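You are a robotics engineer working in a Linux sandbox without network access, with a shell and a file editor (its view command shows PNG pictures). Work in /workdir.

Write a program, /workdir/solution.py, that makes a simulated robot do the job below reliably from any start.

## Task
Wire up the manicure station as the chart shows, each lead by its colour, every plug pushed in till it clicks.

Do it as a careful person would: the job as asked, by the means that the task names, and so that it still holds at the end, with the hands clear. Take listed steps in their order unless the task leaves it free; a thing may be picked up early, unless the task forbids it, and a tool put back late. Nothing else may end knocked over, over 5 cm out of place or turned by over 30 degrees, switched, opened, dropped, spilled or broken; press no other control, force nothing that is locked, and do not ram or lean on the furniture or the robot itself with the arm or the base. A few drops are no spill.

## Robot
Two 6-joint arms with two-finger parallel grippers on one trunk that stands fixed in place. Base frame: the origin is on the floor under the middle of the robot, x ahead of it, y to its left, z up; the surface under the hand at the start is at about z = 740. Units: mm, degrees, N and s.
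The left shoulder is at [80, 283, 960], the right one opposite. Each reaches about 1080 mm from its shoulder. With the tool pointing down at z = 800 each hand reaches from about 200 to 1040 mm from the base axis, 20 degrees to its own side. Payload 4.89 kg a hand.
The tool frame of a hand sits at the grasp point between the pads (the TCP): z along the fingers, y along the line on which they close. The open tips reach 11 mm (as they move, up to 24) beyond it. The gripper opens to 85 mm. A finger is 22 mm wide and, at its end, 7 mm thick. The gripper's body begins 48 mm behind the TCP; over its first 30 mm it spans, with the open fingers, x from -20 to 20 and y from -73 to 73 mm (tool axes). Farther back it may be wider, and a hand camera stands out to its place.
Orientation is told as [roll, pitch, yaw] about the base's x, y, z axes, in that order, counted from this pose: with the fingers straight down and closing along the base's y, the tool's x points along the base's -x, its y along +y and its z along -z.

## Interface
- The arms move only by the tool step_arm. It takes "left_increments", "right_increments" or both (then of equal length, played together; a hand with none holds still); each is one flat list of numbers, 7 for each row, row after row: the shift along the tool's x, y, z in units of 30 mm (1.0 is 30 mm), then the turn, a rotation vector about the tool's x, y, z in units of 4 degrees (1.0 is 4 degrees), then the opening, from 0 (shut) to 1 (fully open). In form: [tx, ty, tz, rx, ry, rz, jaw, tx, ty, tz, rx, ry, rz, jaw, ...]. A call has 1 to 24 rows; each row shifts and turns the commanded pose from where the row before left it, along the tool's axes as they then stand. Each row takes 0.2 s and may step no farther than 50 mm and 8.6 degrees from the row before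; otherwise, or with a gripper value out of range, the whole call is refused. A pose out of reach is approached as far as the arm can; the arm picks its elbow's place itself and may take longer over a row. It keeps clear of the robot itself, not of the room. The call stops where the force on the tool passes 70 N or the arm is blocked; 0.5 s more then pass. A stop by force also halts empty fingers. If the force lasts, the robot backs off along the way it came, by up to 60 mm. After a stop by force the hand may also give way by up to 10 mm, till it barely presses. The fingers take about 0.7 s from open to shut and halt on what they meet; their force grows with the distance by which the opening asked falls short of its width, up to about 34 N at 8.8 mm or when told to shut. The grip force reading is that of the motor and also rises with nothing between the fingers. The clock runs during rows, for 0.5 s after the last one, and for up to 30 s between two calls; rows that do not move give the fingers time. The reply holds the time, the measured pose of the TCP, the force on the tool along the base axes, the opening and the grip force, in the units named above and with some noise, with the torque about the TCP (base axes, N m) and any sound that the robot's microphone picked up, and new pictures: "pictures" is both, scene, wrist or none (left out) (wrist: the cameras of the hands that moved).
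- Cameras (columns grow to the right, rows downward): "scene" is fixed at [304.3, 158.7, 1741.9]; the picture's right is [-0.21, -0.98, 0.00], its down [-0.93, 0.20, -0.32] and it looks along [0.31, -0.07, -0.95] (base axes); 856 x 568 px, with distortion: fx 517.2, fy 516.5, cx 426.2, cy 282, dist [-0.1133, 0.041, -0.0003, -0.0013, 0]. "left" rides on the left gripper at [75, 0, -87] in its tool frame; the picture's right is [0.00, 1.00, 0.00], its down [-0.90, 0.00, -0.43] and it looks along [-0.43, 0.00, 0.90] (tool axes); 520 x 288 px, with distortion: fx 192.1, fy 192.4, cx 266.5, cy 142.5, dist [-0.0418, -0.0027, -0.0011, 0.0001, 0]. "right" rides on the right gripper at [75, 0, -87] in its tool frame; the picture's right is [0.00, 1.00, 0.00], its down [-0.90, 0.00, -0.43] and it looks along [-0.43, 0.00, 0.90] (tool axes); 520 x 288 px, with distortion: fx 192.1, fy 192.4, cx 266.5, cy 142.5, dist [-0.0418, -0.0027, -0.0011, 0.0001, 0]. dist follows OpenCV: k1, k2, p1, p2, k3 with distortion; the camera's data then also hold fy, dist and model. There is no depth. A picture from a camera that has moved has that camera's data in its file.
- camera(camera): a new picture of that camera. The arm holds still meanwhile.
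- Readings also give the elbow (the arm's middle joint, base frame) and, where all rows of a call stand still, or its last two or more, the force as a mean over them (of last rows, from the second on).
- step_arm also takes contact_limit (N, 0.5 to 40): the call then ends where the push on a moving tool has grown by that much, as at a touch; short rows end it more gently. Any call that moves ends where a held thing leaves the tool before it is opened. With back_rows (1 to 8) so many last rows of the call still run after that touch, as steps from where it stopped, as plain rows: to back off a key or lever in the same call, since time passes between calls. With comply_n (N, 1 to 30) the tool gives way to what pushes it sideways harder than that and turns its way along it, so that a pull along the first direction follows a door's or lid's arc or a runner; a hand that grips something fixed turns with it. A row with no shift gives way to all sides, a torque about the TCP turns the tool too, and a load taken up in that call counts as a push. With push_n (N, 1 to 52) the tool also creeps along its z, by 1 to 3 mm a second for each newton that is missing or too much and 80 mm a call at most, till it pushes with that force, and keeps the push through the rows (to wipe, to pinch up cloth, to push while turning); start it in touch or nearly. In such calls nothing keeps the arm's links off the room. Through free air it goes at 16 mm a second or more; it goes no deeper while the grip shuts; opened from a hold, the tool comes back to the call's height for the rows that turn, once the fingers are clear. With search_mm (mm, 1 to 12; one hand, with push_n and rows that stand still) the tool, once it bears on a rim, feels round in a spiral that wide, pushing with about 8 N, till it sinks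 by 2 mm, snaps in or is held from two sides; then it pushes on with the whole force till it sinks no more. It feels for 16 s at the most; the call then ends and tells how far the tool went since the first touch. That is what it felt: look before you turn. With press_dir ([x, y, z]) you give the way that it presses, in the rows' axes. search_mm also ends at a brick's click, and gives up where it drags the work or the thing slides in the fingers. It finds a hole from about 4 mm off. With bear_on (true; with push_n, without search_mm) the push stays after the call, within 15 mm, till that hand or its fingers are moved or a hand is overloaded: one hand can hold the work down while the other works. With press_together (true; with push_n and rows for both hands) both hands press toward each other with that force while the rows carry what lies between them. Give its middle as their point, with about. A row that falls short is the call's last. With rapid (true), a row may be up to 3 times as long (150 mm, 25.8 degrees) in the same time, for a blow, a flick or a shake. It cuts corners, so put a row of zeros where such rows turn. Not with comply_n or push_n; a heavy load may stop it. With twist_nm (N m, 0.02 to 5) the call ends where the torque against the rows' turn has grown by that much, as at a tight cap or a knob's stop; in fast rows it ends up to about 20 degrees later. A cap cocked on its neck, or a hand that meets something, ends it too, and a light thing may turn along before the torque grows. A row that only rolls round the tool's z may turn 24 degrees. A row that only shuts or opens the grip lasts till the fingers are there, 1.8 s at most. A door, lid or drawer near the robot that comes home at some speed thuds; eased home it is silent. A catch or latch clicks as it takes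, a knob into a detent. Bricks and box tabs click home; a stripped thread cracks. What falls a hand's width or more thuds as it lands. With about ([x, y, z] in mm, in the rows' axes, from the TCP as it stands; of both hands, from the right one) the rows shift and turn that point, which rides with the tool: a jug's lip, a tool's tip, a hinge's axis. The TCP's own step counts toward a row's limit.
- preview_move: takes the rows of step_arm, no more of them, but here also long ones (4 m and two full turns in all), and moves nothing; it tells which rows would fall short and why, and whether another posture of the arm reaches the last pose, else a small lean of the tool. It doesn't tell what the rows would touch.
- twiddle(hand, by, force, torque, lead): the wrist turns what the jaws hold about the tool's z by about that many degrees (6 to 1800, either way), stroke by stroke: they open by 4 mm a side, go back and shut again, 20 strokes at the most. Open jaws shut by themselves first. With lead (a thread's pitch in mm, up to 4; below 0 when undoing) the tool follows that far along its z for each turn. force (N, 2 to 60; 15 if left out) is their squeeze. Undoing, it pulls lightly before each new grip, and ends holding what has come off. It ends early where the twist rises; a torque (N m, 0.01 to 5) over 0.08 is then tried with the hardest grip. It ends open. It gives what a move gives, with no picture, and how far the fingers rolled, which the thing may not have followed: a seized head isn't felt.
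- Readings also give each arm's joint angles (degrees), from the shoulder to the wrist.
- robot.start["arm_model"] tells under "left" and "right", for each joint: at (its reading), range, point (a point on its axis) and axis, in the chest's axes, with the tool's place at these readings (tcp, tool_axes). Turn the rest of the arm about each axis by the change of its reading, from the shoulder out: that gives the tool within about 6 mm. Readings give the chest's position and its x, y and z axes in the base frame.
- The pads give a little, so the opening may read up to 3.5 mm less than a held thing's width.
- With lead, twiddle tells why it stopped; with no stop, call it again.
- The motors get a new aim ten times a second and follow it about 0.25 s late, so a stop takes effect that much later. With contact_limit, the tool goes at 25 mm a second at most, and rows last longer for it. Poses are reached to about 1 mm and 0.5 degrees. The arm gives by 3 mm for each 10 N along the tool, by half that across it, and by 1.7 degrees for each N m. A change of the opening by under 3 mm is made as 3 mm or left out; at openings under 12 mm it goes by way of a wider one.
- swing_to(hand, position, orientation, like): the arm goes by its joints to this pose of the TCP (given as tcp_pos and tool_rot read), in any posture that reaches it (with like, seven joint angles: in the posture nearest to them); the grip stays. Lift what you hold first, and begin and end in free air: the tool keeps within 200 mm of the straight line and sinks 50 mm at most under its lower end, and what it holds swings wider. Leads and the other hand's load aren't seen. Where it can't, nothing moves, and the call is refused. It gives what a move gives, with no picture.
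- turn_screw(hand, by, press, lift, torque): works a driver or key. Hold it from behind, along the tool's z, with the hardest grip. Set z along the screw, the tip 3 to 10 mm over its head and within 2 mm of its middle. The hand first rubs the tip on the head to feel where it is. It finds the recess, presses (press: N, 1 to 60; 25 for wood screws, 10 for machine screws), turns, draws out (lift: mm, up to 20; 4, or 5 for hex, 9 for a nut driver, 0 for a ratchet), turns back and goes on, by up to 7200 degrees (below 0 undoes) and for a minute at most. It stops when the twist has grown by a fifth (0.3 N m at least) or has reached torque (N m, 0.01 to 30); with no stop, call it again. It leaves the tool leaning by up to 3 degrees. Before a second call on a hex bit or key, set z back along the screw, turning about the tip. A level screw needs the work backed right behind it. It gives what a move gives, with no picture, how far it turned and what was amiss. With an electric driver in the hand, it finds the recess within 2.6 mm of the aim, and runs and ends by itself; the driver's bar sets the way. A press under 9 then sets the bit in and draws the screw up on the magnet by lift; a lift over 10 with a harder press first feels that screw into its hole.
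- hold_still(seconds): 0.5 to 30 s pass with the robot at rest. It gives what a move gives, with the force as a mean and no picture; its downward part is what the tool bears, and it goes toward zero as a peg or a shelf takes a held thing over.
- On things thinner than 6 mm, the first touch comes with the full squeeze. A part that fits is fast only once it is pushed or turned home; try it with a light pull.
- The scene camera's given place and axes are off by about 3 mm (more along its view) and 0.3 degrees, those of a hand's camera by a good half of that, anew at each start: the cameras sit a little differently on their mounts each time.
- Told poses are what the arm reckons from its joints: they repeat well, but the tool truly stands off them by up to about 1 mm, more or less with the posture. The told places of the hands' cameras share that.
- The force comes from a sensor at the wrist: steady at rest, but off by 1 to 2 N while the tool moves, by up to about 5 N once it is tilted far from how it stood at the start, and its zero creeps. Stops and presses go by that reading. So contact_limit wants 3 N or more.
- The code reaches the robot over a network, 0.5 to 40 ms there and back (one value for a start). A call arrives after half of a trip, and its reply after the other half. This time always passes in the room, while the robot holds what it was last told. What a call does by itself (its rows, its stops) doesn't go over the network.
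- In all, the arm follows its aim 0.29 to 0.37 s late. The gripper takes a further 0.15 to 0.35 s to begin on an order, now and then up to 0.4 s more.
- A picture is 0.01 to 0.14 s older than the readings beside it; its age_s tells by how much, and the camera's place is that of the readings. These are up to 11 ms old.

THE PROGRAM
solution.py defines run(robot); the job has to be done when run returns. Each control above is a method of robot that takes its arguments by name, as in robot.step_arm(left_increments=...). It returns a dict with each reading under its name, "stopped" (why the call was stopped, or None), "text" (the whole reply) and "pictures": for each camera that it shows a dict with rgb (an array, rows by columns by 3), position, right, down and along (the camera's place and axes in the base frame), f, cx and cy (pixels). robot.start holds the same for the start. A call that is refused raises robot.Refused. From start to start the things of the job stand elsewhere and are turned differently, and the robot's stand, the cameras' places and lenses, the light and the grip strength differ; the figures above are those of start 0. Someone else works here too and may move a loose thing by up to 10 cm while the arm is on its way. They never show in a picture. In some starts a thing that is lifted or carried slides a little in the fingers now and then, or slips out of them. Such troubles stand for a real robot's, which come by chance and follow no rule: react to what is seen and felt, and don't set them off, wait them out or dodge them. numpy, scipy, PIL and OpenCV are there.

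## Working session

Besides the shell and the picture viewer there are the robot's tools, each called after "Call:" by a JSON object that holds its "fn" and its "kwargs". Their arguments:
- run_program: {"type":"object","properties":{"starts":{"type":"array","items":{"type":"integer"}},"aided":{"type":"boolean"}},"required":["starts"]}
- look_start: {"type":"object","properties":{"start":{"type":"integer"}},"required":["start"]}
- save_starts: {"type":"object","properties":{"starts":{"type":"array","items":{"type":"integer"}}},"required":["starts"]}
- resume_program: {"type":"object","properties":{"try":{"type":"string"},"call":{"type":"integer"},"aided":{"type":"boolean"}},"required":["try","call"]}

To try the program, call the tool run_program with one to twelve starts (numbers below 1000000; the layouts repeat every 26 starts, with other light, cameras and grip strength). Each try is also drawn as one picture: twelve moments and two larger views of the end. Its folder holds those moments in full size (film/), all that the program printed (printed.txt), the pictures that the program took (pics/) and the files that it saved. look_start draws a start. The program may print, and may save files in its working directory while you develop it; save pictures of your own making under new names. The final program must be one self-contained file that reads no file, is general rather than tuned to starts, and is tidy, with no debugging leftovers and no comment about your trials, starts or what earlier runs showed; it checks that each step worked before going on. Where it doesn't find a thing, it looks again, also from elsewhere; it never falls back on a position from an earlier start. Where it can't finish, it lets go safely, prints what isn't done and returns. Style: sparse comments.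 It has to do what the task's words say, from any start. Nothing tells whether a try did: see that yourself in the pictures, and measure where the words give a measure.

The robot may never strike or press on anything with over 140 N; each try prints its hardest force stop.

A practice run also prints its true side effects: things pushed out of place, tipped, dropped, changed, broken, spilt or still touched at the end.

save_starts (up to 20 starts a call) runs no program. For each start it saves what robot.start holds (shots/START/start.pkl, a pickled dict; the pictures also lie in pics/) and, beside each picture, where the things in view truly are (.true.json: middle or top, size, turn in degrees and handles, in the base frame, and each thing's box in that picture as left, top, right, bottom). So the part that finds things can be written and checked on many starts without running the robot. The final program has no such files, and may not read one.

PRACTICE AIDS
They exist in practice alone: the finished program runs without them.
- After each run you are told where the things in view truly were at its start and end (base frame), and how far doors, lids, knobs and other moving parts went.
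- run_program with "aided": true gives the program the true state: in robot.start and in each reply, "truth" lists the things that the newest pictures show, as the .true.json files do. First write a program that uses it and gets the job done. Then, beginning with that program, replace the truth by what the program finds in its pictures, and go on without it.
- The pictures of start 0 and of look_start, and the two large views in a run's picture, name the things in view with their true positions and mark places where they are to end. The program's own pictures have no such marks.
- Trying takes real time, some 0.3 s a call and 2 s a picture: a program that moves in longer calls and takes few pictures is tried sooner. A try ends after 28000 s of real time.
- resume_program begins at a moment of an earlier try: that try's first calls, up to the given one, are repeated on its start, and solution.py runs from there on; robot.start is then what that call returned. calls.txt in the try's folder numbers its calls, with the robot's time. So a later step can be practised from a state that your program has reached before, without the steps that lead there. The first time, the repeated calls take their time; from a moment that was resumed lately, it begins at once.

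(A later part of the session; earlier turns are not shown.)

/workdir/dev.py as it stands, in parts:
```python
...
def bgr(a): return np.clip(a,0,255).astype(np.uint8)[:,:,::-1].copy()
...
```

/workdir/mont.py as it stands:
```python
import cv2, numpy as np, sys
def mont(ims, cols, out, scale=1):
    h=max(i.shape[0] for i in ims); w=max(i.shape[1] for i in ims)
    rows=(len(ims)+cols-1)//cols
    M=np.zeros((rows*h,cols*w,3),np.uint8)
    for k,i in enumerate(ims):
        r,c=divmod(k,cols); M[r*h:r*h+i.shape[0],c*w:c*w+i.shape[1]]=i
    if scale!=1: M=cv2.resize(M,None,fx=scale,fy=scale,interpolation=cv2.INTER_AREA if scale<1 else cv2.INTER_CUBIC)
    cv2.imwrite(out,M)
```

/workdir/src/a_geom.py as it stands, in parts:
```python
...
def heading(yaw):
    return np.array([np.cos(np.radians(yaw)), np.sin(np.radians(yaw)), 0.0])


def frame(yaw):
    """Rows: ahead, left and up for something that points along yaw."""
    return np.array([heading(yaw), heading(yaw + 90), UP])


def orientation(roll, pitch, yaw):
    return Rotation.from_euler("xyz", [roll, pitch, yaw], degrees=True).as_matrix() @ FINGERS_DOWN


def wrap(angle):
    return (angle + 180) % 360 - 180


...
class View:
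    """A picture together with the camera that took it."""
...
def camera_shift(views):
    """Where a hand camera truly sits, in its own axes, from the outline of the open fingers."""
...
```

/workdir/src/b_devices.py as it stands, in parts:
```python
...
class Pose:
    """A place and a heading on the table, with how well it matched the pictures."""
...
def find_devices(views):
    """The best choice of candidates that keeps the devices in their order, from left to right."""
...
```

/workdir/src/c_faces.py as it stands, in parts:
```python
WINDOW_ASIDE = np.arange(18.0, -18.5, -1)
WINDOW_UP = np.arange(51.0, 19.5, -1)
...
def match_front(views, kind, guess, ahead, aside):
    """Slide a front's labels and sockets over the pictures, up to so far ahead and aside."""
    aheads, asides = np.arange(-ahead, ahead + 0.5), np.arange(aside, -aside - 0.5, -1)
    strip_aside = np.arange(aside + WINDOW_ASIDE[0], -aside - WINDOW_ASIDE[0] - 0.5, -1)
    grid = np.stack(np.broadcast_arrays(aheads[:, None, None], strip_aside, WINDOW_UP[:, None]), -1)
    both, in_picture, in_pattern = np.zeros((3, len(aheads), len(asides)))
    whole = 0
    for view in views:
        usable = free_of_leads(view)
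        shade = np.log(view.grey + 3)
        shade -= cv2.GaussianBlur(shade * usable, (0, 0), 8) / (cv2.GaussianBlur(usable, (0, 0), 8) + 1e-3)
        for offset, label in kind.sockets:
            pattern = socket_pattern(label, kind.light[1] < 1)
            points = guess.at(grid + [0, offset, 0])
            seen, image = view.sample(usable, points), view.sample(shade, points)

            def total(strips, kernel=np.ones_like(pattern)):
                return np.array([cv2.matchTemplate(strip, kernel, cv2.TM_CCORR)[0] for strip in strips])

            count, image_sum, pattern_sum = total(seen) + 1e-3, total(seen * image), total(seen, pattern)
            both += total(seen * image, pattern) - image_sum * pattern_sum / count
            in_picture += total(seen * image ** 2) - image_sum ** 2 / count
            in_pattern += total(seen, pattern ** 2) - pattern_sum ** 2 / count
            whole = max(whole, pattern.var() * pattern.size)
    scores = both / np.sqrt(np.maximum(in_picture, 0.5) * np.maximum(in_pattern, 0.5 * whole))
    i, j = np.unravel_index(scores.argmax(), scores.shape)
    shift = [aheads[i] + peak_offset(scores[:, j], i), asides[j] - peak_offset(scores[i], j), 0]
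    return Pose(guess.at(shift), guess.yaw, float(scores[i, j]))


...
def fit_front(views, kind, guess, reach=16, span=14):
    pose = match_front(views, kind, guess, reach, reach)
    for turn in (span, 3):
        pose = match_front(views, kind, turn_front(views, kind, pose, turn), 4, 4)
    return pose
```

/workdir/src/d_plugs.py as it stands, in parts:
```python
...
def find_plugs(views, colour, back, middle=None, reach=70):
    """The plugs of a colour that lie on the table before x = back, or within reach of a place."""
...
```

```bash
cd /workdir && cat > src/e_arm.py <<'E'
class Setback(Exception):
    """A step did not work as meant."""


class Arm:
    def __init__(self, robot, side):
        self.robot, self.side = robot, side
        self.outward = 1 if side == "left" else -1
        self.shift = np.zeros(3)
        self.heard = ""
        self.read(robot.start)
        self.aim, self.aim_tool, self.jaw = self.tcp, self.tool, min(self.opening / FULL_OPENING, 1.0)

    def read(self, reply):
        self.tcp = np.array(reply[self.side + "_tcp_pos"], float)
        self.tool = orientation(*reply[self.side + "_tool_rot"])
        self.force = np.array(reply[self.side + "_wrist_force"], float)
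        self.opening = reply[self.side + "_grip_width"]
        self.heard += str(reply.get("heard") or "")
        self.picture = (reply.get("pictures") or {}).get(self.side)

    def rows_needed(self, place, tool, step):
        turn = Rotation.from_matrix(self.aim_tool.T @ tool).magnitude()
        return max(1, int(np.ceil(max(np.linalg.norm(place - self.aim) / step, np.degrees(turn) / 8))))

    def rows_to(self, place, tool, count):
        """Rows that lead straight from the commanded pose to this one, which becomes the commanded pose."""
        turn = Rotation.from_matrix(self.aim_tool.T @ tool).as_rotvec() / count
        rows = []
        for i in range(count):
            axes = self.aim_tool @ Rotation.from_rotvec(turn * i).as_matrix()
            rows.append([*(axes.T @ (place - self.aim) / count / 30), *(np.degrees(turn) / 4), self.jaw])
        self.aim, self.aim_tool = np.array(place, float), tool
        return rows

    def move(self, place=None, tool=None, jaw=None, **options):
        if jaw is not None:
            self.jaw = float(jaw)
        goal = (self.aim if place is None else place, self.aim_tool if tool is None else tool)
        return drive({self: goal}, **options)

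    def travel(self, place=None, tool=None, jaw=None, **options):
        stopped = self.move(place, tool, jaw, **options)
        if stopped:
            raise Setback(f"the {self.side} arm was stopped: {stopped}")

    def settle(self, place):
        for _ in range(2):
            error = place - self.tcp
            if np.linalg.norm(error) > 4:
                raise Setback(f"the {self.side} arm does not reach its aim")
            if np.linalg.norm(error) > 0.5:
                self.travel(self.aim + error)

    def look(self, place=None, tool=None, jaw=None, **options):
        self.travel(place, tool, jaw, rest=1, pictures="wrist", **options)
        return self.view()

    def view(self):
        picture = self.picture or self.robot.camera(camera=self.side)["pictures"][self.side]
        return View(picture, self.tcp, self.tool, self.opening, self.shift)


def drive(goals, step=45.0, rest=0, pictures=None, **options):
    """Move one arm or both in straight lines; returns why the move was stopped, if it was."""
    count = max(arm.rows_needed(*goal, step) for arm, goal in goals.items())
    rows = {arm: arm.rows_to(*goal, count) + [[0] * 6 + [arm.jaw]] * rest for arm, goal in goals.items()}
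    for first in range(0, count + rest, 24):
        call = {arm.side + "_increments": [float(x) for row in rows[arm][first:first + 24] for x in row]
                for arm in goals}
        if pictures and first + 24 >= count + rest:
            call["pictures"] = pictures
        try:
            reply = next(iter(goals)).robot.step_arm(**call, **options)
        except next(iter(goals)).robot.Refused as refusal:
            reply = dict(next(iter(goals)).robot.hold_still(seconds=0.5), stopped=str(refusal))
        for arm in goals:
            arm.read(reply)
            if reply["stopped"]:
                arm.aim, arm.aim_tool = arm.tcp, arm.tool
        if reply["stopped"]:
            return reply["stopped"]
    return None
E
cat > src/f_task.py <<'E'
WIRING = {
    "purple": (("curing lamp", "POWER"), ("power hub", "LAMP")),
    "yellow": (("ring light", "POWER"), ("power hub", "LIGHT")),
    "green": (("power hub", "SHAKER"), ("polish shaker", "POWER")),
    "red": (("power hub", "DRILL"), ("drill unit", "POWER")),
    "blue": (("drill unit", "PEDAL"), ("foot pedal", "SIGNAL")),
}
TILT = 15.0
GRIP_BACK = 4.0
GRIP_OPENING = 32.0
TIP_GAP = 1.2


def tool_for(yaw, tilt=TILT):
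    return orientation(0, -tilt, yaw)


def tcp_for(body, yaw, tilt=TILT):
    """Where the TCP stands while the tips hold a level plug whose body's middle is here."""
    lean = np.radians(tilt)
    beyond = 24 - (PLUG_HALF - TIP_GAP - PAD_HALF * abs(np.sin(lean))) / np.cos(lean)
    return body - GRIP_BACK * heading(yaw) - beyond * tool_for(yaw, tilt)[:, 2]


class Station:
    def __init__(self, robot):
        self.robot = robot
        self.left, self.right = self.arms = Arm(robot, "left"), Arm(robot, "right")
        self.devices = {}
        self.views = []
        self.done = set()

    def note(self, *words):
        pass

    def socket(self, name, label):
        aside = next(offset for offset, text in KINDS[name].sockets if text == label)
        return Pose(self.devices[name].at([0, aside, SOCKET_Z - TABLE]), self.devices[name].yaw)

    def front(self):
        return np.median([pose.place[0] for pose in self.devices.values()])

    def look_with_both(self, x, left_y, right_y, z=960.0, tilt=10.0):
        for arm in self.arms:
            arm.jaw = 1.0
        goals = {arm: (np.array([x, y, z]), tool_for(0, tilt)) for arm, y in zip(self.arms, (left_y, right_y))}
        if drive(goals, rest=1, pictures="wrist"):
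            raise Setback("the arms were stopped on the way to their lookout")
        return [arm.view() for arm in self.arms]

    def survey(self):
        shots = [(arm, arm.picture, arm.tcp, arm.tool, arm.opening)
                 for left_y, right_y in ((420, -60), (260, -220), (100, -380))
                 for arm, _ in zip(self.arms, self.look_with_both(600, left_y, right_y))]
        for arm in self.arms:
            arm.shift = camera_shift([View(*shot) for owner, *shot in shots if owner is arm])
        self.views = [View(*shot, arm.shift) for arm, *shot in shots]
        for name, pose in find_devices(self.views).items():
            fitted = fit_front(self.views, KINDS[name], pose, reach=12)
            self.devices[name] = fitted if fitted.score > 0.4 else pose
            self.note("device", name, self.devices[name])

    def take_over(self, arm, place, tool, jaw, **options):
        """Bring one arm here while the other makes room."""
        other = self.right if arm is self.left else self.left
        arm.jaw = jaw
        parked = np.array([540.0, 470.0 * other.outward, 1000.0])
        if drive({arm: (place, tool), other: (parked, tool_for(0, 10))}, **options):
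            raise Setback("the arms were stopped on their way")

    def inspect(self, arm, name, aside=0.0, **options):
        """Look down on a front from a safe height and fit it anew."""
        pose = self.devices[name]
        view = arm.look(pose.at([-75, aside, 125]), tool_for(pose.yaw), **options)
        fitted = fit_front([view], KINDS[name], pose)
        self.note("inspect", name, fitted)
        if fitted.score < 0.55:
            raise Setback(f"the {name} is not where it was")
        self.devices[name] = fitted
        return view

    def back_against_rail(self, name, rail):
        pose, kind = self.devices[name], KINDS[name]
        aside = -32 if name == "curing lamp" else 0
        arm = self.left if pose.place[1] > 0 else self.right
        self.take_over(arm, pose.at([-75, aside, 170]), tool_for(pose.yaw), 0.0)
        self.inspect(arm, name, aside)
        tool = tool_for(0)
        touch = self.devices[name].at([0, aside, 36]) - tool @ [-PAD_HALF, 0, 24]
        arm.travel(touch + [-20, 0, 60], tool)
        arm.travel(touch + [-8, 0, 0], rest=2)
        zero = arm.force
        end = np.array([rail - (tool @ [-PAD_HALF, 0, 24])[0] + 10, self.devices[name].at([55, aside, 0])[1], touch[2]])
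        stopped = arm.move(end, step=2.5, contact_limit=14)
        self.note("pushed", name, stopped, arm.tcp + arm.tool @ [-PAD_HALF, 0, 24], arm.force - zero)
        arm.travel(arm.aim + [-15, 0, 5])
        self.devices[name] = Pose(np.array([rail, self.devices[name].at([55, 0, 0])[1], TABLE]), 0.0)
        self.inspect(arm, name, aside)
        arm.travel(arm.aim + [-20, 0, 50])

    def square_devices(self):
        backs = {name: max(pose.at([DEPTH, side * KINDS[name].width / 2, 0])[0] for side in (-1, 1))
                 for name, pose in self.devices.items()}
        middle = np.median(list(backs.values()))
        rail = max(back for back in backs.values() if back < middle + 45) - DEPTH
        self.note("rail", rail)
        for name, pose in self.devices.items():
            gap = rail - pose.place[0]
            if gap > -20 and (gap > 3 or abs(pose.yaw) > 1.5):
                self.back_against_rail(name, rail)

    def loose_plugs(self, views, colour, middle=None):
        plugs = find_plugs(views, colour, self.front() + 10, middle)
        seated = [self.socket(*end) for end in WIRING[colour] if end in self.done]
        return [plug for plug in plugs
                if all(np.linalg.norm((plug.place - socket.at([0, 0, 0]))[:2]) > 30 for socket in seated)][:2 - len(seated)]

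    def choose(self):
        jobs = []
        for colour, ends in WIRING.items():
            open_ends = [end for end in ends if end not in self.done]
            if not open_ends:
                continue
            plugs = sorted(self.loose_plugs(self.views, colour), key=lambda plug: -plug.place[1])
            self.note("loose", colour, plugs)
            for i, plug in enumerate(plugs):
                for j, end in enumerate(open_ends):
                    crossed = len(plugs) == 2 and i != j
                    way = np.linalg.norm(plug.place - self.socket(*end).place)
                    jobs.append((way + 60 * crossed - 300 * (len(open_ends) == 1), colour, plug, end))
        if not jobs:
            raise Setback("no loose plug is in sight")
        return min(jobs, key=lambda job: job[0])[1:]

    def pick(self, arm, colour, plug):
        self.take_over(arm, tcp_for(plug.place, plug.yaw) + UP * 130, tool_for(plug.yaw), GRIP_OPENING / FULL_OPENING)
        for _ in range(3):
            view = arm.look(tcp_for(plug.place, plug.yaw) + UP * 70, tool_for(plug.yaw))
            seen = min(find_plugs([view], colour, 0, plug.place), default=None,
                       key=lambda other: np.linalg.norm(other.place - plug.place))
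            self.note("close", colour, seen)
            if seen is None:
                raise Setback(f"the {colour} plug is not where it was")
            moved = np.linalg.norm(seen.place - plug.place) > 12 or abs(wrap(seen.yaw - plug.yaw)) > 20
            plug = seen
            if not moved:
                break
        grip = tcp_for(plug.place, plug.yaw)
        arm.travel(grip + UP * 25, tool_for(plug.yaw))
        arm.travel(grip + UP * 14)
        arm.settle(grip + UP * 14)
        arm.move(arm.aim - UP * 14, step=3, contact_limit=6)
        self.note("down", arm.tcp - grip, arm.force)
        arm.travel(jaw=0)
        self.note("shut", arm.opening, arm.tcp - grip, arm.force)
        if not 10.5 < arm.opening < 14.5:
            raise Setback(f"the fingers missed the {colour} plug")
        return plug, arm.tcp[2] - grip[2]

    def connect(self, colour, plug, end):
        socket = self.socket(*end)
        arm = self.left if plug.place[1] + 2 * socket.place[1] > 120 else self.right
        try:
            plug, raised = self.pick(arm, colour, plug)
            arm.travel(arm.aim + UP * 75, step=20)
            name, label = end
            aside = next(offset for offset, text in KINDS[name].sockets if text == label)
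            self.inspect(arm, name, aside + 20 * np.sign(socket.place[1] - plug.place[1]), step=25)
            self.insert(arm, colour, end, raised)
            self.done.add(end)
        finally:
            arm.move(jaw=24 / FULL_OPENING)
            arm.look(arm.aim + [-25, 0, 75], step=20)
            arm.move(arm.aim + [-40, 0, 60])

    def insert(self, arm, colour, end, raised):
        name, pin = end[0], PINS[colour]
        socket = self.socket(*end)
        tool = tool_for(socket.yaw)
        home = tcp_for(socket.at([-BODY_HALF, 0, raised]), socket.yaw)
        axis = heading(socket.yaw)
        arm.travel(home - axis * (pin + 22) + UP * 40, tool, step=20)
        view = arm.look(home - axis * (pin + 22) - UP * 4, step=20)
        fitted = match_front([view], KINDS[name], self.devices[name], 6, 6)
        self.note("gap", name, fitted, arm.opening)
        if not 10.5 < arm.opening < 14.5:
            raise Setback(f"the {colour} plug slipped out")
        if fitted.score > 0.5:
            self.devices[name] = fitted
        socket = self.socket(*end)
        home = tcp_for(socket.at([-BODY_HALF, 0, raised]), socket.yaw)
        arm.travel(home - axis * (pin + 4))
        arm.settle(home - axis * (pin + 4))
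        arm.move(rest=2)
        zero, arm.heard = arm.force, ""
        for _ in range(40):
            load = arm.force - zero
            push, depth = -load @ axis, (arm.tcp - home) @ axis
            self.note("push", round(depth, 1), frame(socket.yaw) @ load, frame(socket.yaw) @ (arm.tcp - home), arm.heard)
            if "snap" in arm.heard or push > 38 or depth > 10 or (push > 14 and depth < 5 - pin):
                break
            sideways = (load + push * axis) * 0.12 * (depth > 4 - pin)
            arm.move(arm.aim + axis * (3 if 5 - pin < depth < -6 else 1.5) + sideways)
        clicked = "snap" in arm.heard
        if clicked:
            arm.move(arm.aim + axis * max(0, 16 - push) / 3.3)
            self.note("more", frame(socket.yaw) @ (arm.force - zero), frame(socket.yaw) @ (arm.tcp - home))
        arm.move(arm.tcp)
        if not clicked:
            arm.move(arm.aim - axis * (pin + 25), step=6)
            arm.move(np.array([*arm.aim[:2], PLUG_Z + 23]), step=6)
            raise Setback(f"the {colour} plug did not click into the {name}")

    def work(self):
        self.survey()
        self.square_devices()
        for _ in range(14):
            if len(self.done) == 2 * len(WIRING):
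                break
            try:
                self.views = self.look_with_both(self.front() - 180, 230, -170)
                job = self.choose()
                self.note("job", *job)
                self.connect(*job)
            except Setback as setback:
                self.note("SETBACK", setback)
        self.look_with_both(self.front() - 180, 230, -170)


def run(robot):
    station = Station(robot)
    station.work()
    print("done", len(station.done))
E
cat > src/z_debug.py <<'E'
import pickle as _pk, time as _time, traceback as _tb
np.set_printoptions(precision=1, suppress=True)
_LOG = open("log.txt", "w"); _N = [0, 0.0]; _T0 = _time.time()
Pose.__repr__ = lambda p: f"<{p.place[0]:.1f},{p.place[1]:.1f} {p.yaw:.1f} s{p.score:.2f}>"
def _note(self, *w):
    print(f"[{_N[0]} t{_N[1]:.0f}]", *w, file=_LOG, flush=True)
    if w[0] == "SETBACK": print(f"[{_N[0]}]", *w)
Station.note = _note
_view = Arm.view
def _v(self):
    v = _view(self); pic = self.picture
    if pic: _pk.dump(({k: x for k, x in pic.items()}, self.tcp, self.tool, self.opening, self.shift), open(f"v{_N[0]:03d}_{self.side}.pkl", "wb"))
    return v
Arm.view = _v
class _Robot:
    def __init__(s, r): s._r = r
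    def __getattr__(s, k):
        f = getattr(s._r, k)
        if k in ("start", "Refused"): return f
        def g(**kw):
            _N[0] += 1; o = f(**kw); _N[1] = o.get("time", _N[1])
            if o.get("stopped"): _note(None, "stopped", o["stopped"])
            if o.get("heard"): _note(None, "heard", o["heard"])
            if o.get("truth"): _pk.dump(o["truth"], open(f"t{_N[0]:03d}.pkl", "wb"))
            return o
        return g
_run = run
def run(robot):
    try: _run(_Robot(robot))
    except Exception: _tb.print_exc(); print(_tb.format_exc(), file=_LOG, flush=True)
    print("calls", _N[0], "sim", _N[1], "real", round(_time.time() - _T0))
E
cat > mk.sh <<'E'
#!/bin/bash
cd /workdir
python - "$@" <<'P'
import glob,sys
fs=sorted(glob.glob('src/[a-y]_*.py'))+([] if 'final' in sys.argv else sorted(glob.glob('src/z_*.py')))
import re
parts=[open(f).read().strip('\n') for f in fs]
open('solution.py','w').write('\n\n\n'.join(parts)+'\n')
compile(open('solution.py').read(),'s','exec')
P
E
chmod +x mk.sh; ./mk.sh
```

```text
(no output)
```

Call:
{"fn": "run_program", "kwargs": {"starts": [0,5], "aided": true}}

```text
start 0: the program ran to its end; ended at 43 s after 21 calls; force stops 0; side effects: none; picture: runs/008_start0/film.png
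truly, at the start (base frame, mm): purple lead middle [502.0, 138.0, 743.0]; purple plug middle [593.0, 213.0, 746.0], turned -70.0 degrees; purple plug middle [620.0, 138.0, 746.0], turned -70.0 degrees; yellow lead middle [465.0, 298.0, 742.0]; yellow plug middle [565.0, 361.0, 746.0], turned -78.0 degrees; yellow plug middle [582.0, 283.0, 746.0], turned -78.0 degrees; green lead middle [466.0, 9.0, 742.0]; green plug middle [579.0, 38.0, 747.0], turned -96.0 degrees; green plug middle [575.0, -42.0, 746.0], turned -96.0 degrees; red lead middle [561.0, 15.0, 743.0]; red plug middle [676.0, 44.0, 746.0], turned -96.0 degrees; red plug middle [668.0, -35.0, 746.0], turned -95.0 degrees; blue lead middle [525.0, -191.0, 743.0]; blue plug middle [651.0, -171.0, 746.0], turned -99.0 degrees; blue plug middle [639.0, -250.0, 746.0], turned -99.0 degrees; drill unit middle [795.0, -193.0, 770.0], turned -96.0 degrees
truly, at the end (base frame, mm): purple lead middle [502.0, 138.0, 743.0]; purple plug middle [593.0, 213.0, 746.0], turned -70.0 degrees; purple plug middle [620.0, 138.0, 746.0], turned -70.0 degrees; yellow lead middle [465.0, 298.0, 742.0]; yellow plug middle [565.0, 361.0, 746.0], turned -78.0 degrees; yellow plug middle [582.0, 283.0, 746.0], turned -78.0 degrees; green lead middle [466.0, 9.0, 742.0]; green plug middle [579.0, 38.0, 747.0], turned -96.0 degrees; green plug middle [575.0, -42.0, 746.0], turned -96.0 degrees; red lead middle [561.0, 15.0, 743.0]; red plug middle [676.0, 44.0, 746.0], turned -96.0 degrees; red plug middle [668.0, -35.0, 746.0], turned -95.0 degrees; blue lead middle [525.0, -191.0, 743.0]; blue plug middle [651.0, -171.0, 746.0], turned -99.0 degrees; blue plug middle [639.0, -250.0, 746.0], turned -99.0 degrees; foot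 pedal middle [797.0, -330.0, 768.0], turned -98.0 degrees
Traceback (most recent call last):
  File "solution.py", line 774, in run
    try: _run(_Robot(robot))
         ~~~~^^^^^^^^^^^^^^^
  File "solution.py", line 742, in run
    station.work()
    ~~~~~~~~~~~~^^
  File "solution.py", line 726, in work
    self.square_devices()
    ~~~~~~~~~~~~~~~~~~~^^
  File "solution.py", line 620, in square_devices
    self.back_against_rail(name, rail)
    ~~~~~~~~~~~~~~~~~~~~~~^^^^^^^^^^^^
  File "solution.py", line 597, in back_against_rail
    self.inspect(arm, name, aside)
    ~~~~~~~~~~~~^^^^^^^^^^^^^^^^^^
  File "solution.py", line 588, in inspect
    raise Setback(f"the {name} is not where it was")
<run_path>.Setback: the foot pedal is not where it was
calls 21 sim 43.1 real 42

start 5: the program ran to its end; ended at 23 s after 5 calls; force stops 0; side effects: none; picture: runs/008_start5/film.png
truly, at the start (base frame, mm): purple lead middle [597.0, 189.0, 743.0]; purple plug middle [716.0, 202.0, 746.0], turned -103.0 degrees; purple plug middle [695.0, 125.0, 747.0], turned -103.0 degrees; yellow lead middle [614.0, 315.0, 743.0]; yellow plug middle [722.0, 363.0, 746.0], turned -86.0 degrees; yellow plug middle [727.0, 283.0, 746.0], turned -86.0 degrees; green lead middle [626.0, -45.0, 743.0]; green plug middle [743.0, -55.0, 746.0], turned -115.0 degrees; green plug middle [710.0, -127.0, 746.0], turned -115.0 degrees; red lead middle [696.0, 98.0, 743.0]; red plug middle [806.0, 139.0, 746.0], turned -89.0 degrees; red plug middle [807.0, 59.0, 746.0], turned -90.0 degrees; blue lead middle [635.0, -207.0, 743.0]; blue plug middle [761.0, -227.0, 746.0], turned -117.0 degrees; blue plug middle [725.0, -298.0, 746.0], turned -117.0 degrees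; polish shaker middle [872.0, -67.0, 781.0], turned -92.0 degrees
truly, at the end (base frame, mm): purple lead middle [597.0, 189.0, 743.0]; purple plug middle [716.0, 202.0, 746.0], turned -103.0 degrees; purple plug middle [695.0, 125.0, 747.0], turned -103.0 degrees; yellow lead middle [614.0, 315.0, 743.0]; yellow plug middle [722.0, 363.0, 746.0], turned -86.0 degrees; yellow plug middle [727.0, 283.0, 746.0], turned -86.0 degrees; green lead middle [626.0, -45.0, 743.0]; green plug middle [743.0, -55.0, 746.0], turned -115.0 degrees; green plug middle [710.0, -127.0, 746.0], turned -115.0 degrees; red lead middle [696.0, 98.0, 743.0]; red plug middle [806.0, 139.0, 746.0], turned -89.0 degrees; red plug middle [807.0, 59.0, 746.0], turned -90.0 degrees; blue lead middle [635.0, -207.0, 743.0]; blue plug middle [761.0, -227.0, 746.0], turned -117.0 degrees; blue plug middle [725.0, -298.0, 746.0], turned -117.0 degrees; polish shaker middle [872.0, -67.0, 781.0], turned -92.0 degrees
Traceback (most recent call last):
  File "solution.py", line 774, in run
    try: _run(_Robot(robot))
         ~~~~^^^^^^^^^^^^^^^
  File "solution.py", line 742, in run
    station.work()
    ~~~~~~~~~~~~^^
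  File "solution.py", line 726, in work
    self.square_devices()
    ~~~~~~~~~~~~~~~~~~~^^
  File "solution.py", line 620, in square_devices
    self.back_against_rail(name, rail)
    ~~~~~~~~~~~~~~~~~~~~~~^^^^^^^^^^^^
  File "solution.py", line 597, in back_against_rail
    self.inspect(arm, name, aside)
    ~~~~~~~~~~~~^^^^^^^^^^^^^^^^^^
  File "solution.py", line 588, in inspect
    raise Setback(f"the {name} is not where it was")
<run_path>.Setback: the polish shaker is not where it was
calls 5 sim 22.8 real 25
```

```bash
cd /workdir && cat runs/008_start0/log.txt | head -30; head -12 runs/008_start5/log.txt; cat runs/008_start5/calls.txt | cut -c1-150; cat >> dev.py <<'E'
def vload(f):
    return View(*pickle.load(open(f,'rb')))
def vshow(fs,cols=3,scale=1,out='/workdir/v/a.png',crop=None):
    ims=[]
    for f in fs:
        i=bgr(pickle.load(open(f,'rb'))[0]['rgb'])[::-1,::-1].copy()
        if crop: i=i[crop[0]:crop[1],crop[2]:crop[3]].copy()
        cv2.putText(i,re.sub(r'.*runs/|start|.pkl','',f),(3,i.shape[0]-6),0,.4,(255,255,255)); ims.append(i)
    mont(ims,cols,out,scale)
np.set_printoptions(precision=1, suppress=True)
Pose.__repr__ = lambda p: f"<{p.place[0]:.1f},{p.place[1]:.1f} {p.yaw:.1f} s{p.score:.2f}>"
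E
python -c "
from dev import *
vshow(sorted(glob.glob('runs/008_start0/v*.pkl'))[4:]+sorted(glob.glob('runs/008_start5/v*.pkl'))[-1:])"
```

```text
[3 t5] device curing lamp <750.8,385.6 -1.0 s0.79>
[3 t5] device ring light <749.5,244.4 -0.4 s0.77>
[3 t5] device power hub <732.9,81.2 4.1 s0.79>
[3 t5] device polish shaker <749.6,-65.2 -0.0 s0.71>
[3 t5] device drill unit <739.6,-186.1 -6.5 s0.74>
[3 t5] device foot pedal <741.5,-321.4 -7.9 s0.79>
[3 t5] rail 752.0155250425825
[5 t20] inspect power hub <733.2,81.7 3.8 s0.92>
[8 t25] stopped stopped in row 7 (left hand): the force on the tool changed by as much as was asked; the commanded pose now lies on the row's line, as far along as the tool got
[8 t25] pushed power hub stopped in row 7 (left hand): the force on the tool changed by as much as was asked; the commanded pose now lies on the row's line, as far along as the tool got [733.6  82.4 776.3] [ 0.  -0.3 -0.2]
[10 t27] inspect power hub <735.3,81.6 4.0 s0.91>
[13 t32] inspect drill unit <738.3,-186.2 -5.4 s0.91>
[16 t37] stopped stopped in row 9 (right hand): the force on the tool changed by as much as was asked; the commanded pose now lies on the row's line, as far along as the tool got
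[16 t37] pushed drill unit stopped in row 9 (right hand): the force on the tool changed by as much as was asked; the commanded pose now lies on the row's line, as far along as the tool got [ 745.2 -188.   776.2] [-0.2 -0.5  0.2]
[18 t39] inspect drill unit <744.1,-188.9 -5.0 s0.95>
[21 t43] inspect foot pedal <726.1,-307.9 5.6 s0.06>
Traceback (most recent call last):
  File "solution.py", line 774, in run
    try: _run(_Robot(robot))
         ~~~~^^^^^^^^^^^^^^^
  File "solution.py", line 742, in run
    station.work()
    ~~~~~~~~~~~~^^
  File "solution.py", line 726, in work
    self.square_devices()
    ~~~~~~~~~~~~~~~~~~~^^
  File "solution.py", line 620, in square_devices
    self.back_against_rail(name, rail)
    ~~~~~~~~~~~~~~~~~~~~~~^^^^^^^^^^^^
  File "solution.py", line 597, in back_against_rail
[3 t5] device curing lamp <844.8,393.8 -1.3 s0.67>
[3 t5] device ring light <847.2,242.2 -0.5 s0.77>
[3 t5] device power hub <847.6,88.6 -0.1 s0.76>
[3 t5] device polish shaker <814.2,-65.4 -1.5 s0.66>
[3 t5] device drill unit <834.2,-192.7 2.6 s0.58>
[3 t5] device foot pedal <837.6,-324.3 -2.2 s0.69>
[3 t5] rail 847.787247955887
[5 t23] inspect polish shaker <794.2,-57.6 14.6 s0.21>
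Traceback (most recent call last):
  File "solution.py", line 774, in run
    try: _run(_Robot(robot))
         ~~~~^^^^^^^^^^^^^^^
1 1.7 s step_arm
2 3.4 s step_arm
3 5.2 s step_arm
4 20.9 s step_arm
5 22.8 s step_arm
```

View /workdir/v/a.png

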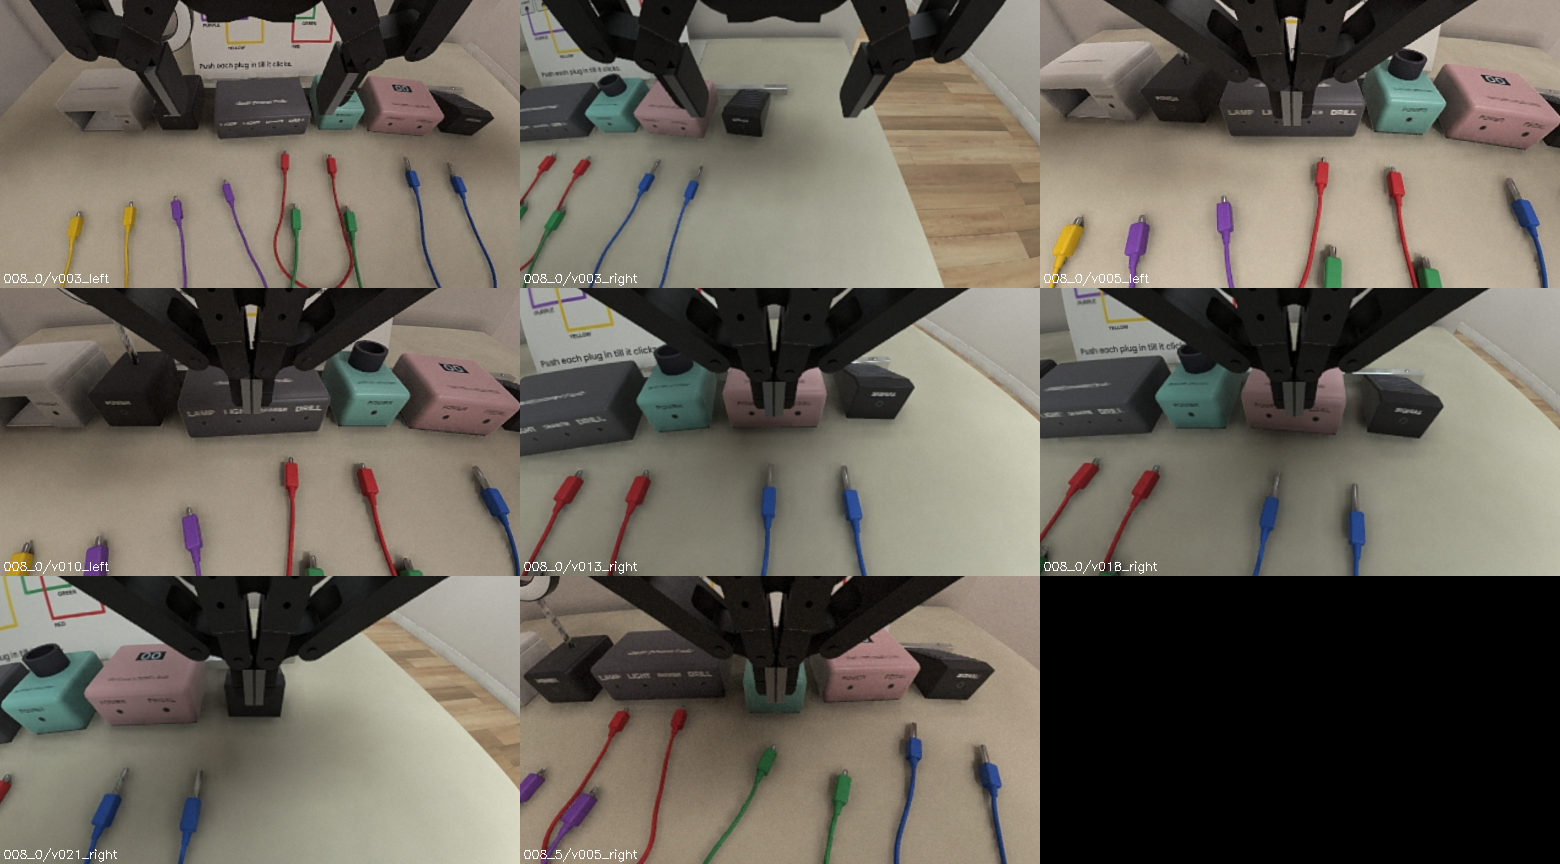

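```bash
cd /workdir && python - <<'E'
s=open('src/c_faces.py').read()
s=s.replace("points = guess.at(grid + [0, offset, 0])","points = guess.at(grid + [-PRINT_PROUD, offset, 0])")
s=s.replace("WINDOW_ASIDE = np","PRINT_PROUD = 1.8\nWINDOW_ASIDE = np",1)
open('src/c_faces.py','w').write(s)
s=open('src/f_task.py').read()
s=s.replace("view = arm.look(pose.at([-75, aside, 125]), tool_for(pose.yaw), **options)","view = arm.look(pose.at([-60, aside, 140]), tool_for(pose.yaw, 30), **options)")
a=s.index("    def back_against_rail"); b=s.index("    def square_devices")
s=s[:a]+'''    def back_against_rail(self, name, rail):
        """Push a device home with the shut fingers, so that it cannot give way to a plug."""
        pose, kind = self.devices[name], KINDS[name]
        middle = -32 if name == "curing lamp" else 0
        arm = self.left if pose.place[1] > 0 else self.right
        self.take_over(arm, pose.at([-75, middle, 170]), tool_for(pose.yaw, 30), 0.0)
        self.inspect(arm, name, middle)
        tool = tool_for(0)
        nose = tool @ [-PAD_HALF, 0, 24]
        for attempt in range(3):
            pose = self.devices[name]
            if abs(pose.yaw) < 1.3 and pose.place[0] > rail - 3:
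                break
            aside = middle or np.sign(pose.yaw) * kind.width / 4 * (attempt > 0)
            start = pose.at([0, aside, 25]) - nose
            settled = Pose(np.array([rail, pose.at([95, 0, 0])[1], TABLE]), 0.0)
            arm.travel(start + [-15, 0, 60], tool)
            arm.travel(start + [-6, 0, 0], rest=2)
            zero = arm.force
            stopped = arm.move(settled.at([3, aside, 25]) - nose, step=4, contact_limit=35)
            self.note("pushed", name, arm.tcp + nose, arm.force - zero)
            if not stopped:
                arm.move(arm.aim + [6, 0, 0], step=2, contact_limit=20)
                self.note("pushed", name, arm.tcp + nose, arm.force - zero)
            settled.place[0] = arm.tcp[0] + nose[0]
            arm.travel(arm.tcp + [-15, 0, 5])
            self.devices[name] = settled
            self.inspect(arm, name, middle)
        arm.travel(arm.aim + [-20, 0, 50])

'''+s[b:]
open('src/f_task.py','w').write(s)
E
sed -i 's/_note(None, "stopped", o\["stopped"\])/_note(None, "stopped", o["stopped"][:110])/' src/z_debug.py; ./mk.sh
```

```text
(no output)
```

Call:
{"fn": "run_program", "kwargs": {"starts": [0,5], "aided": true}}

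```text
start 0: the program ran to its end; ended at 401 s after 289 calls; force stops 0; side effects: none; picture: runs/009_start0/film.png
truly, at the start (base frame, mm): purple lead middle [502.0, 138.0, 743.0]; purple plug middle [593.0, 213.0, 746.0], turned -70.0 degrees; purple plug middle [620.0, 138.0, 746.0], turned -70.0 degrees; yellow lead middle [465.0, 298.0, 742.0]; yellow plug middle [565.0, 361.0, 746.0], turned -78.0 degrees; yellow plug middle [582.0, 283.0, 746.0], turned -78.0 degrees; green lead middle [466.0, 9.0, 742.0]; green plug middle [579.0, 38.0, 747.0], turned -96.0 degrees; green plug middle [575.0, -42.0, 746.0], turned -96.0 degrees; red lead middle [561.0, 15.0, 743.0]; red plug middle [676.0, 44.0, 746.0], turned -96.0 degrees; red plug middle [668.0, -35.0, 746.0], turned -95.0 degrees; blue lead middle [525.0, -191.0, 743.0]; blue plug middle [651.0, -171.0, 746.0], turned -99.0 degrees; blue plug middle [639.0, -250.0, 746.0], turned -99.0 degrees; drill unit middle [795.0, -193.0, 770.0], turned -96.0 degrees
truly, at the end (base frame, mm): purple lead middle [502.0, 138.0, 743.0]; purple plug middle [593.0, 213.0, 746.0], turned -70.0 degrees; purple plug middle [620.0, 138.0, 746.0], turned -70.0 degrees; yellow lead middle [465.0, 298.0, 742.0]; yellow plug middle [565.0, 361.0, 746.0], turned -78.0 degrees; yellow plug middle [582.0, 283.0, 746.0], turned -78.0 degrees; green lead middle [505.0, -38.0, 743.0]; green plug middle [608.0, -60.0, 747.0], turned -123.0 degrees; green plug middle [608.0, -87.0, 746.0], turned -96.0 degrees; red lead middle [632.0, -72.0, 756.0]; red plug middle [735.0, 27.0, 770.0], turned -91.0 degrees; red plug middle [737.0, -170.0, 770.0], turned -91.0 degrees; blue lead middle [626.0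, -279.0, 754.0]; blue plug middle [747.0, -226.0, 770.0], turned -90.0 degrees; blue plug middle [746.0, -337.0, 770.0], turned -90.0 degrees; desk ring light middle [805.0, 245.0, 861.0], turned -90.0 degrees
[66] SETBACK the red plug did not click into the power hub
[224] SETBACK the left arm does not reach its aim
[232] SETBACK the left arm does not reach its aim
[240] SETBACK the left arm does not reach its aim
[248] SETBACK the left arm does not reach its aim
[256] SETBACK the left arm does not reach its aim
[264] SETBACK the left arm does not reach its aim
[272] SETBACK the left arm does not reach its aim
[280] SETBACK the left arm does not reach its aim
[288] SETBACK the left arm does not reach its aim
done 4
calls 289 sim 401.1 real 459

start 5: the program ran to its end; ended at 357 s after 226 calls; force stops 0; side effects: none; picture: runs/009_start5/film.png
truly, at the start (base frame, mm): purple lead middle [597.0, 189.0, 743.0]; purple plug middle [716.0, 202.0, 746.0], turned -103.0 degrees; purple plug middle [695.0, 125.0, 747.0], turned -103.0 degrees; yellow lead middle [614.0, 315.0, 743.0]; yellow plug middle [722.0, 363.0, 746.0], turned -86.0 degrees; yellow plug middle [727.0, 283.0, 746.0], turned -86.0 degrees; green lead middle [626.0, -45.0, 743.0]; green plug middle [743.0, -55.0, 746.0], turned -115.0 degrees; green plug middle [710.0, -127.0, 746.0], turned -115.0 degrees; red lead middle [696.0, 98.0, 743.0]; red plug middle [806.0, 139.0, 746.0], turned -89.0 degrees; red plug middle [807.0, 59.0, 746.0], turned -90.0 degrees; blue lead middle [635.0, -207.0, 743.0]; blue plug middle [761.0, -227.0, 746.0], turned -117.0 degrees; blue plug middle [725.0, -298.0, 746.0], turned -117.0 degrees; polish shaker middle [872.0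, -67.0, 781.0], turned -92.0 degrees
truly, at the end (base frame, mm): purple lead middle [597.0, 188.0, 743.0]; purple plug middle [716.0, 202.0, 746.0], turned -103.0 degrees; purple plug middle [694.0, 123.0, 747.0], turned -99.0 degrees; yellow lead middle [614.0, 315.0, 743.0]; yellow plug middle [722.0, 363.0, 746.0], turned -86.0 degrees; yellow plug middle [727.0, 283.0, 746.0], turned -86.0 degrees; green lead middle [626.0, -45.0, 743.0]; green plug middle [743.0, -55.0, 746.0], turned -115.0 degrees; green plug middle [710.0, -127.0, 746.0], turned -115.0 degrees; red lead middle [711.0, 78.0, 748.0]; red plug middle [808.0, 138.0, 746.0], turned -85.0 degrees; red plug middle [835.0, 30.0, 770.0], turned -89.0 degrees; blue lead middle [726.0, -272.0, 754.0]; blue plug middle [845.0, -216.0, 770.0], turned -90.0 degrees; blue plug middle [847.0, -329.0, 770.0], turned -90.0 degrees; desk ring light middle [905.0, 245.0, 861.0], turned -90.0 degrees
[145] SETBACK the right arm does not reach its aim
[153] SETBACK the right arm does not reach its aim
[161] SETBACK the right arm does not reach its aim
[169] SETBACK the right arm does not reach its aim
[177] SETBACK the right arm does not reach its aim
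[185] SETBACK the right arm does not reach its aim
[193] SETBACK the right arm does not reach its aim
[201] SETBACK the right arm does not reach its aim
[209] SETBACK the right arm does not reach its aim
[217] SETBACK the right arm does not reach its aim
[225] SETBACK the right arm does not reach its aim
done 3
calls 226 sim 356.6 real 347
```

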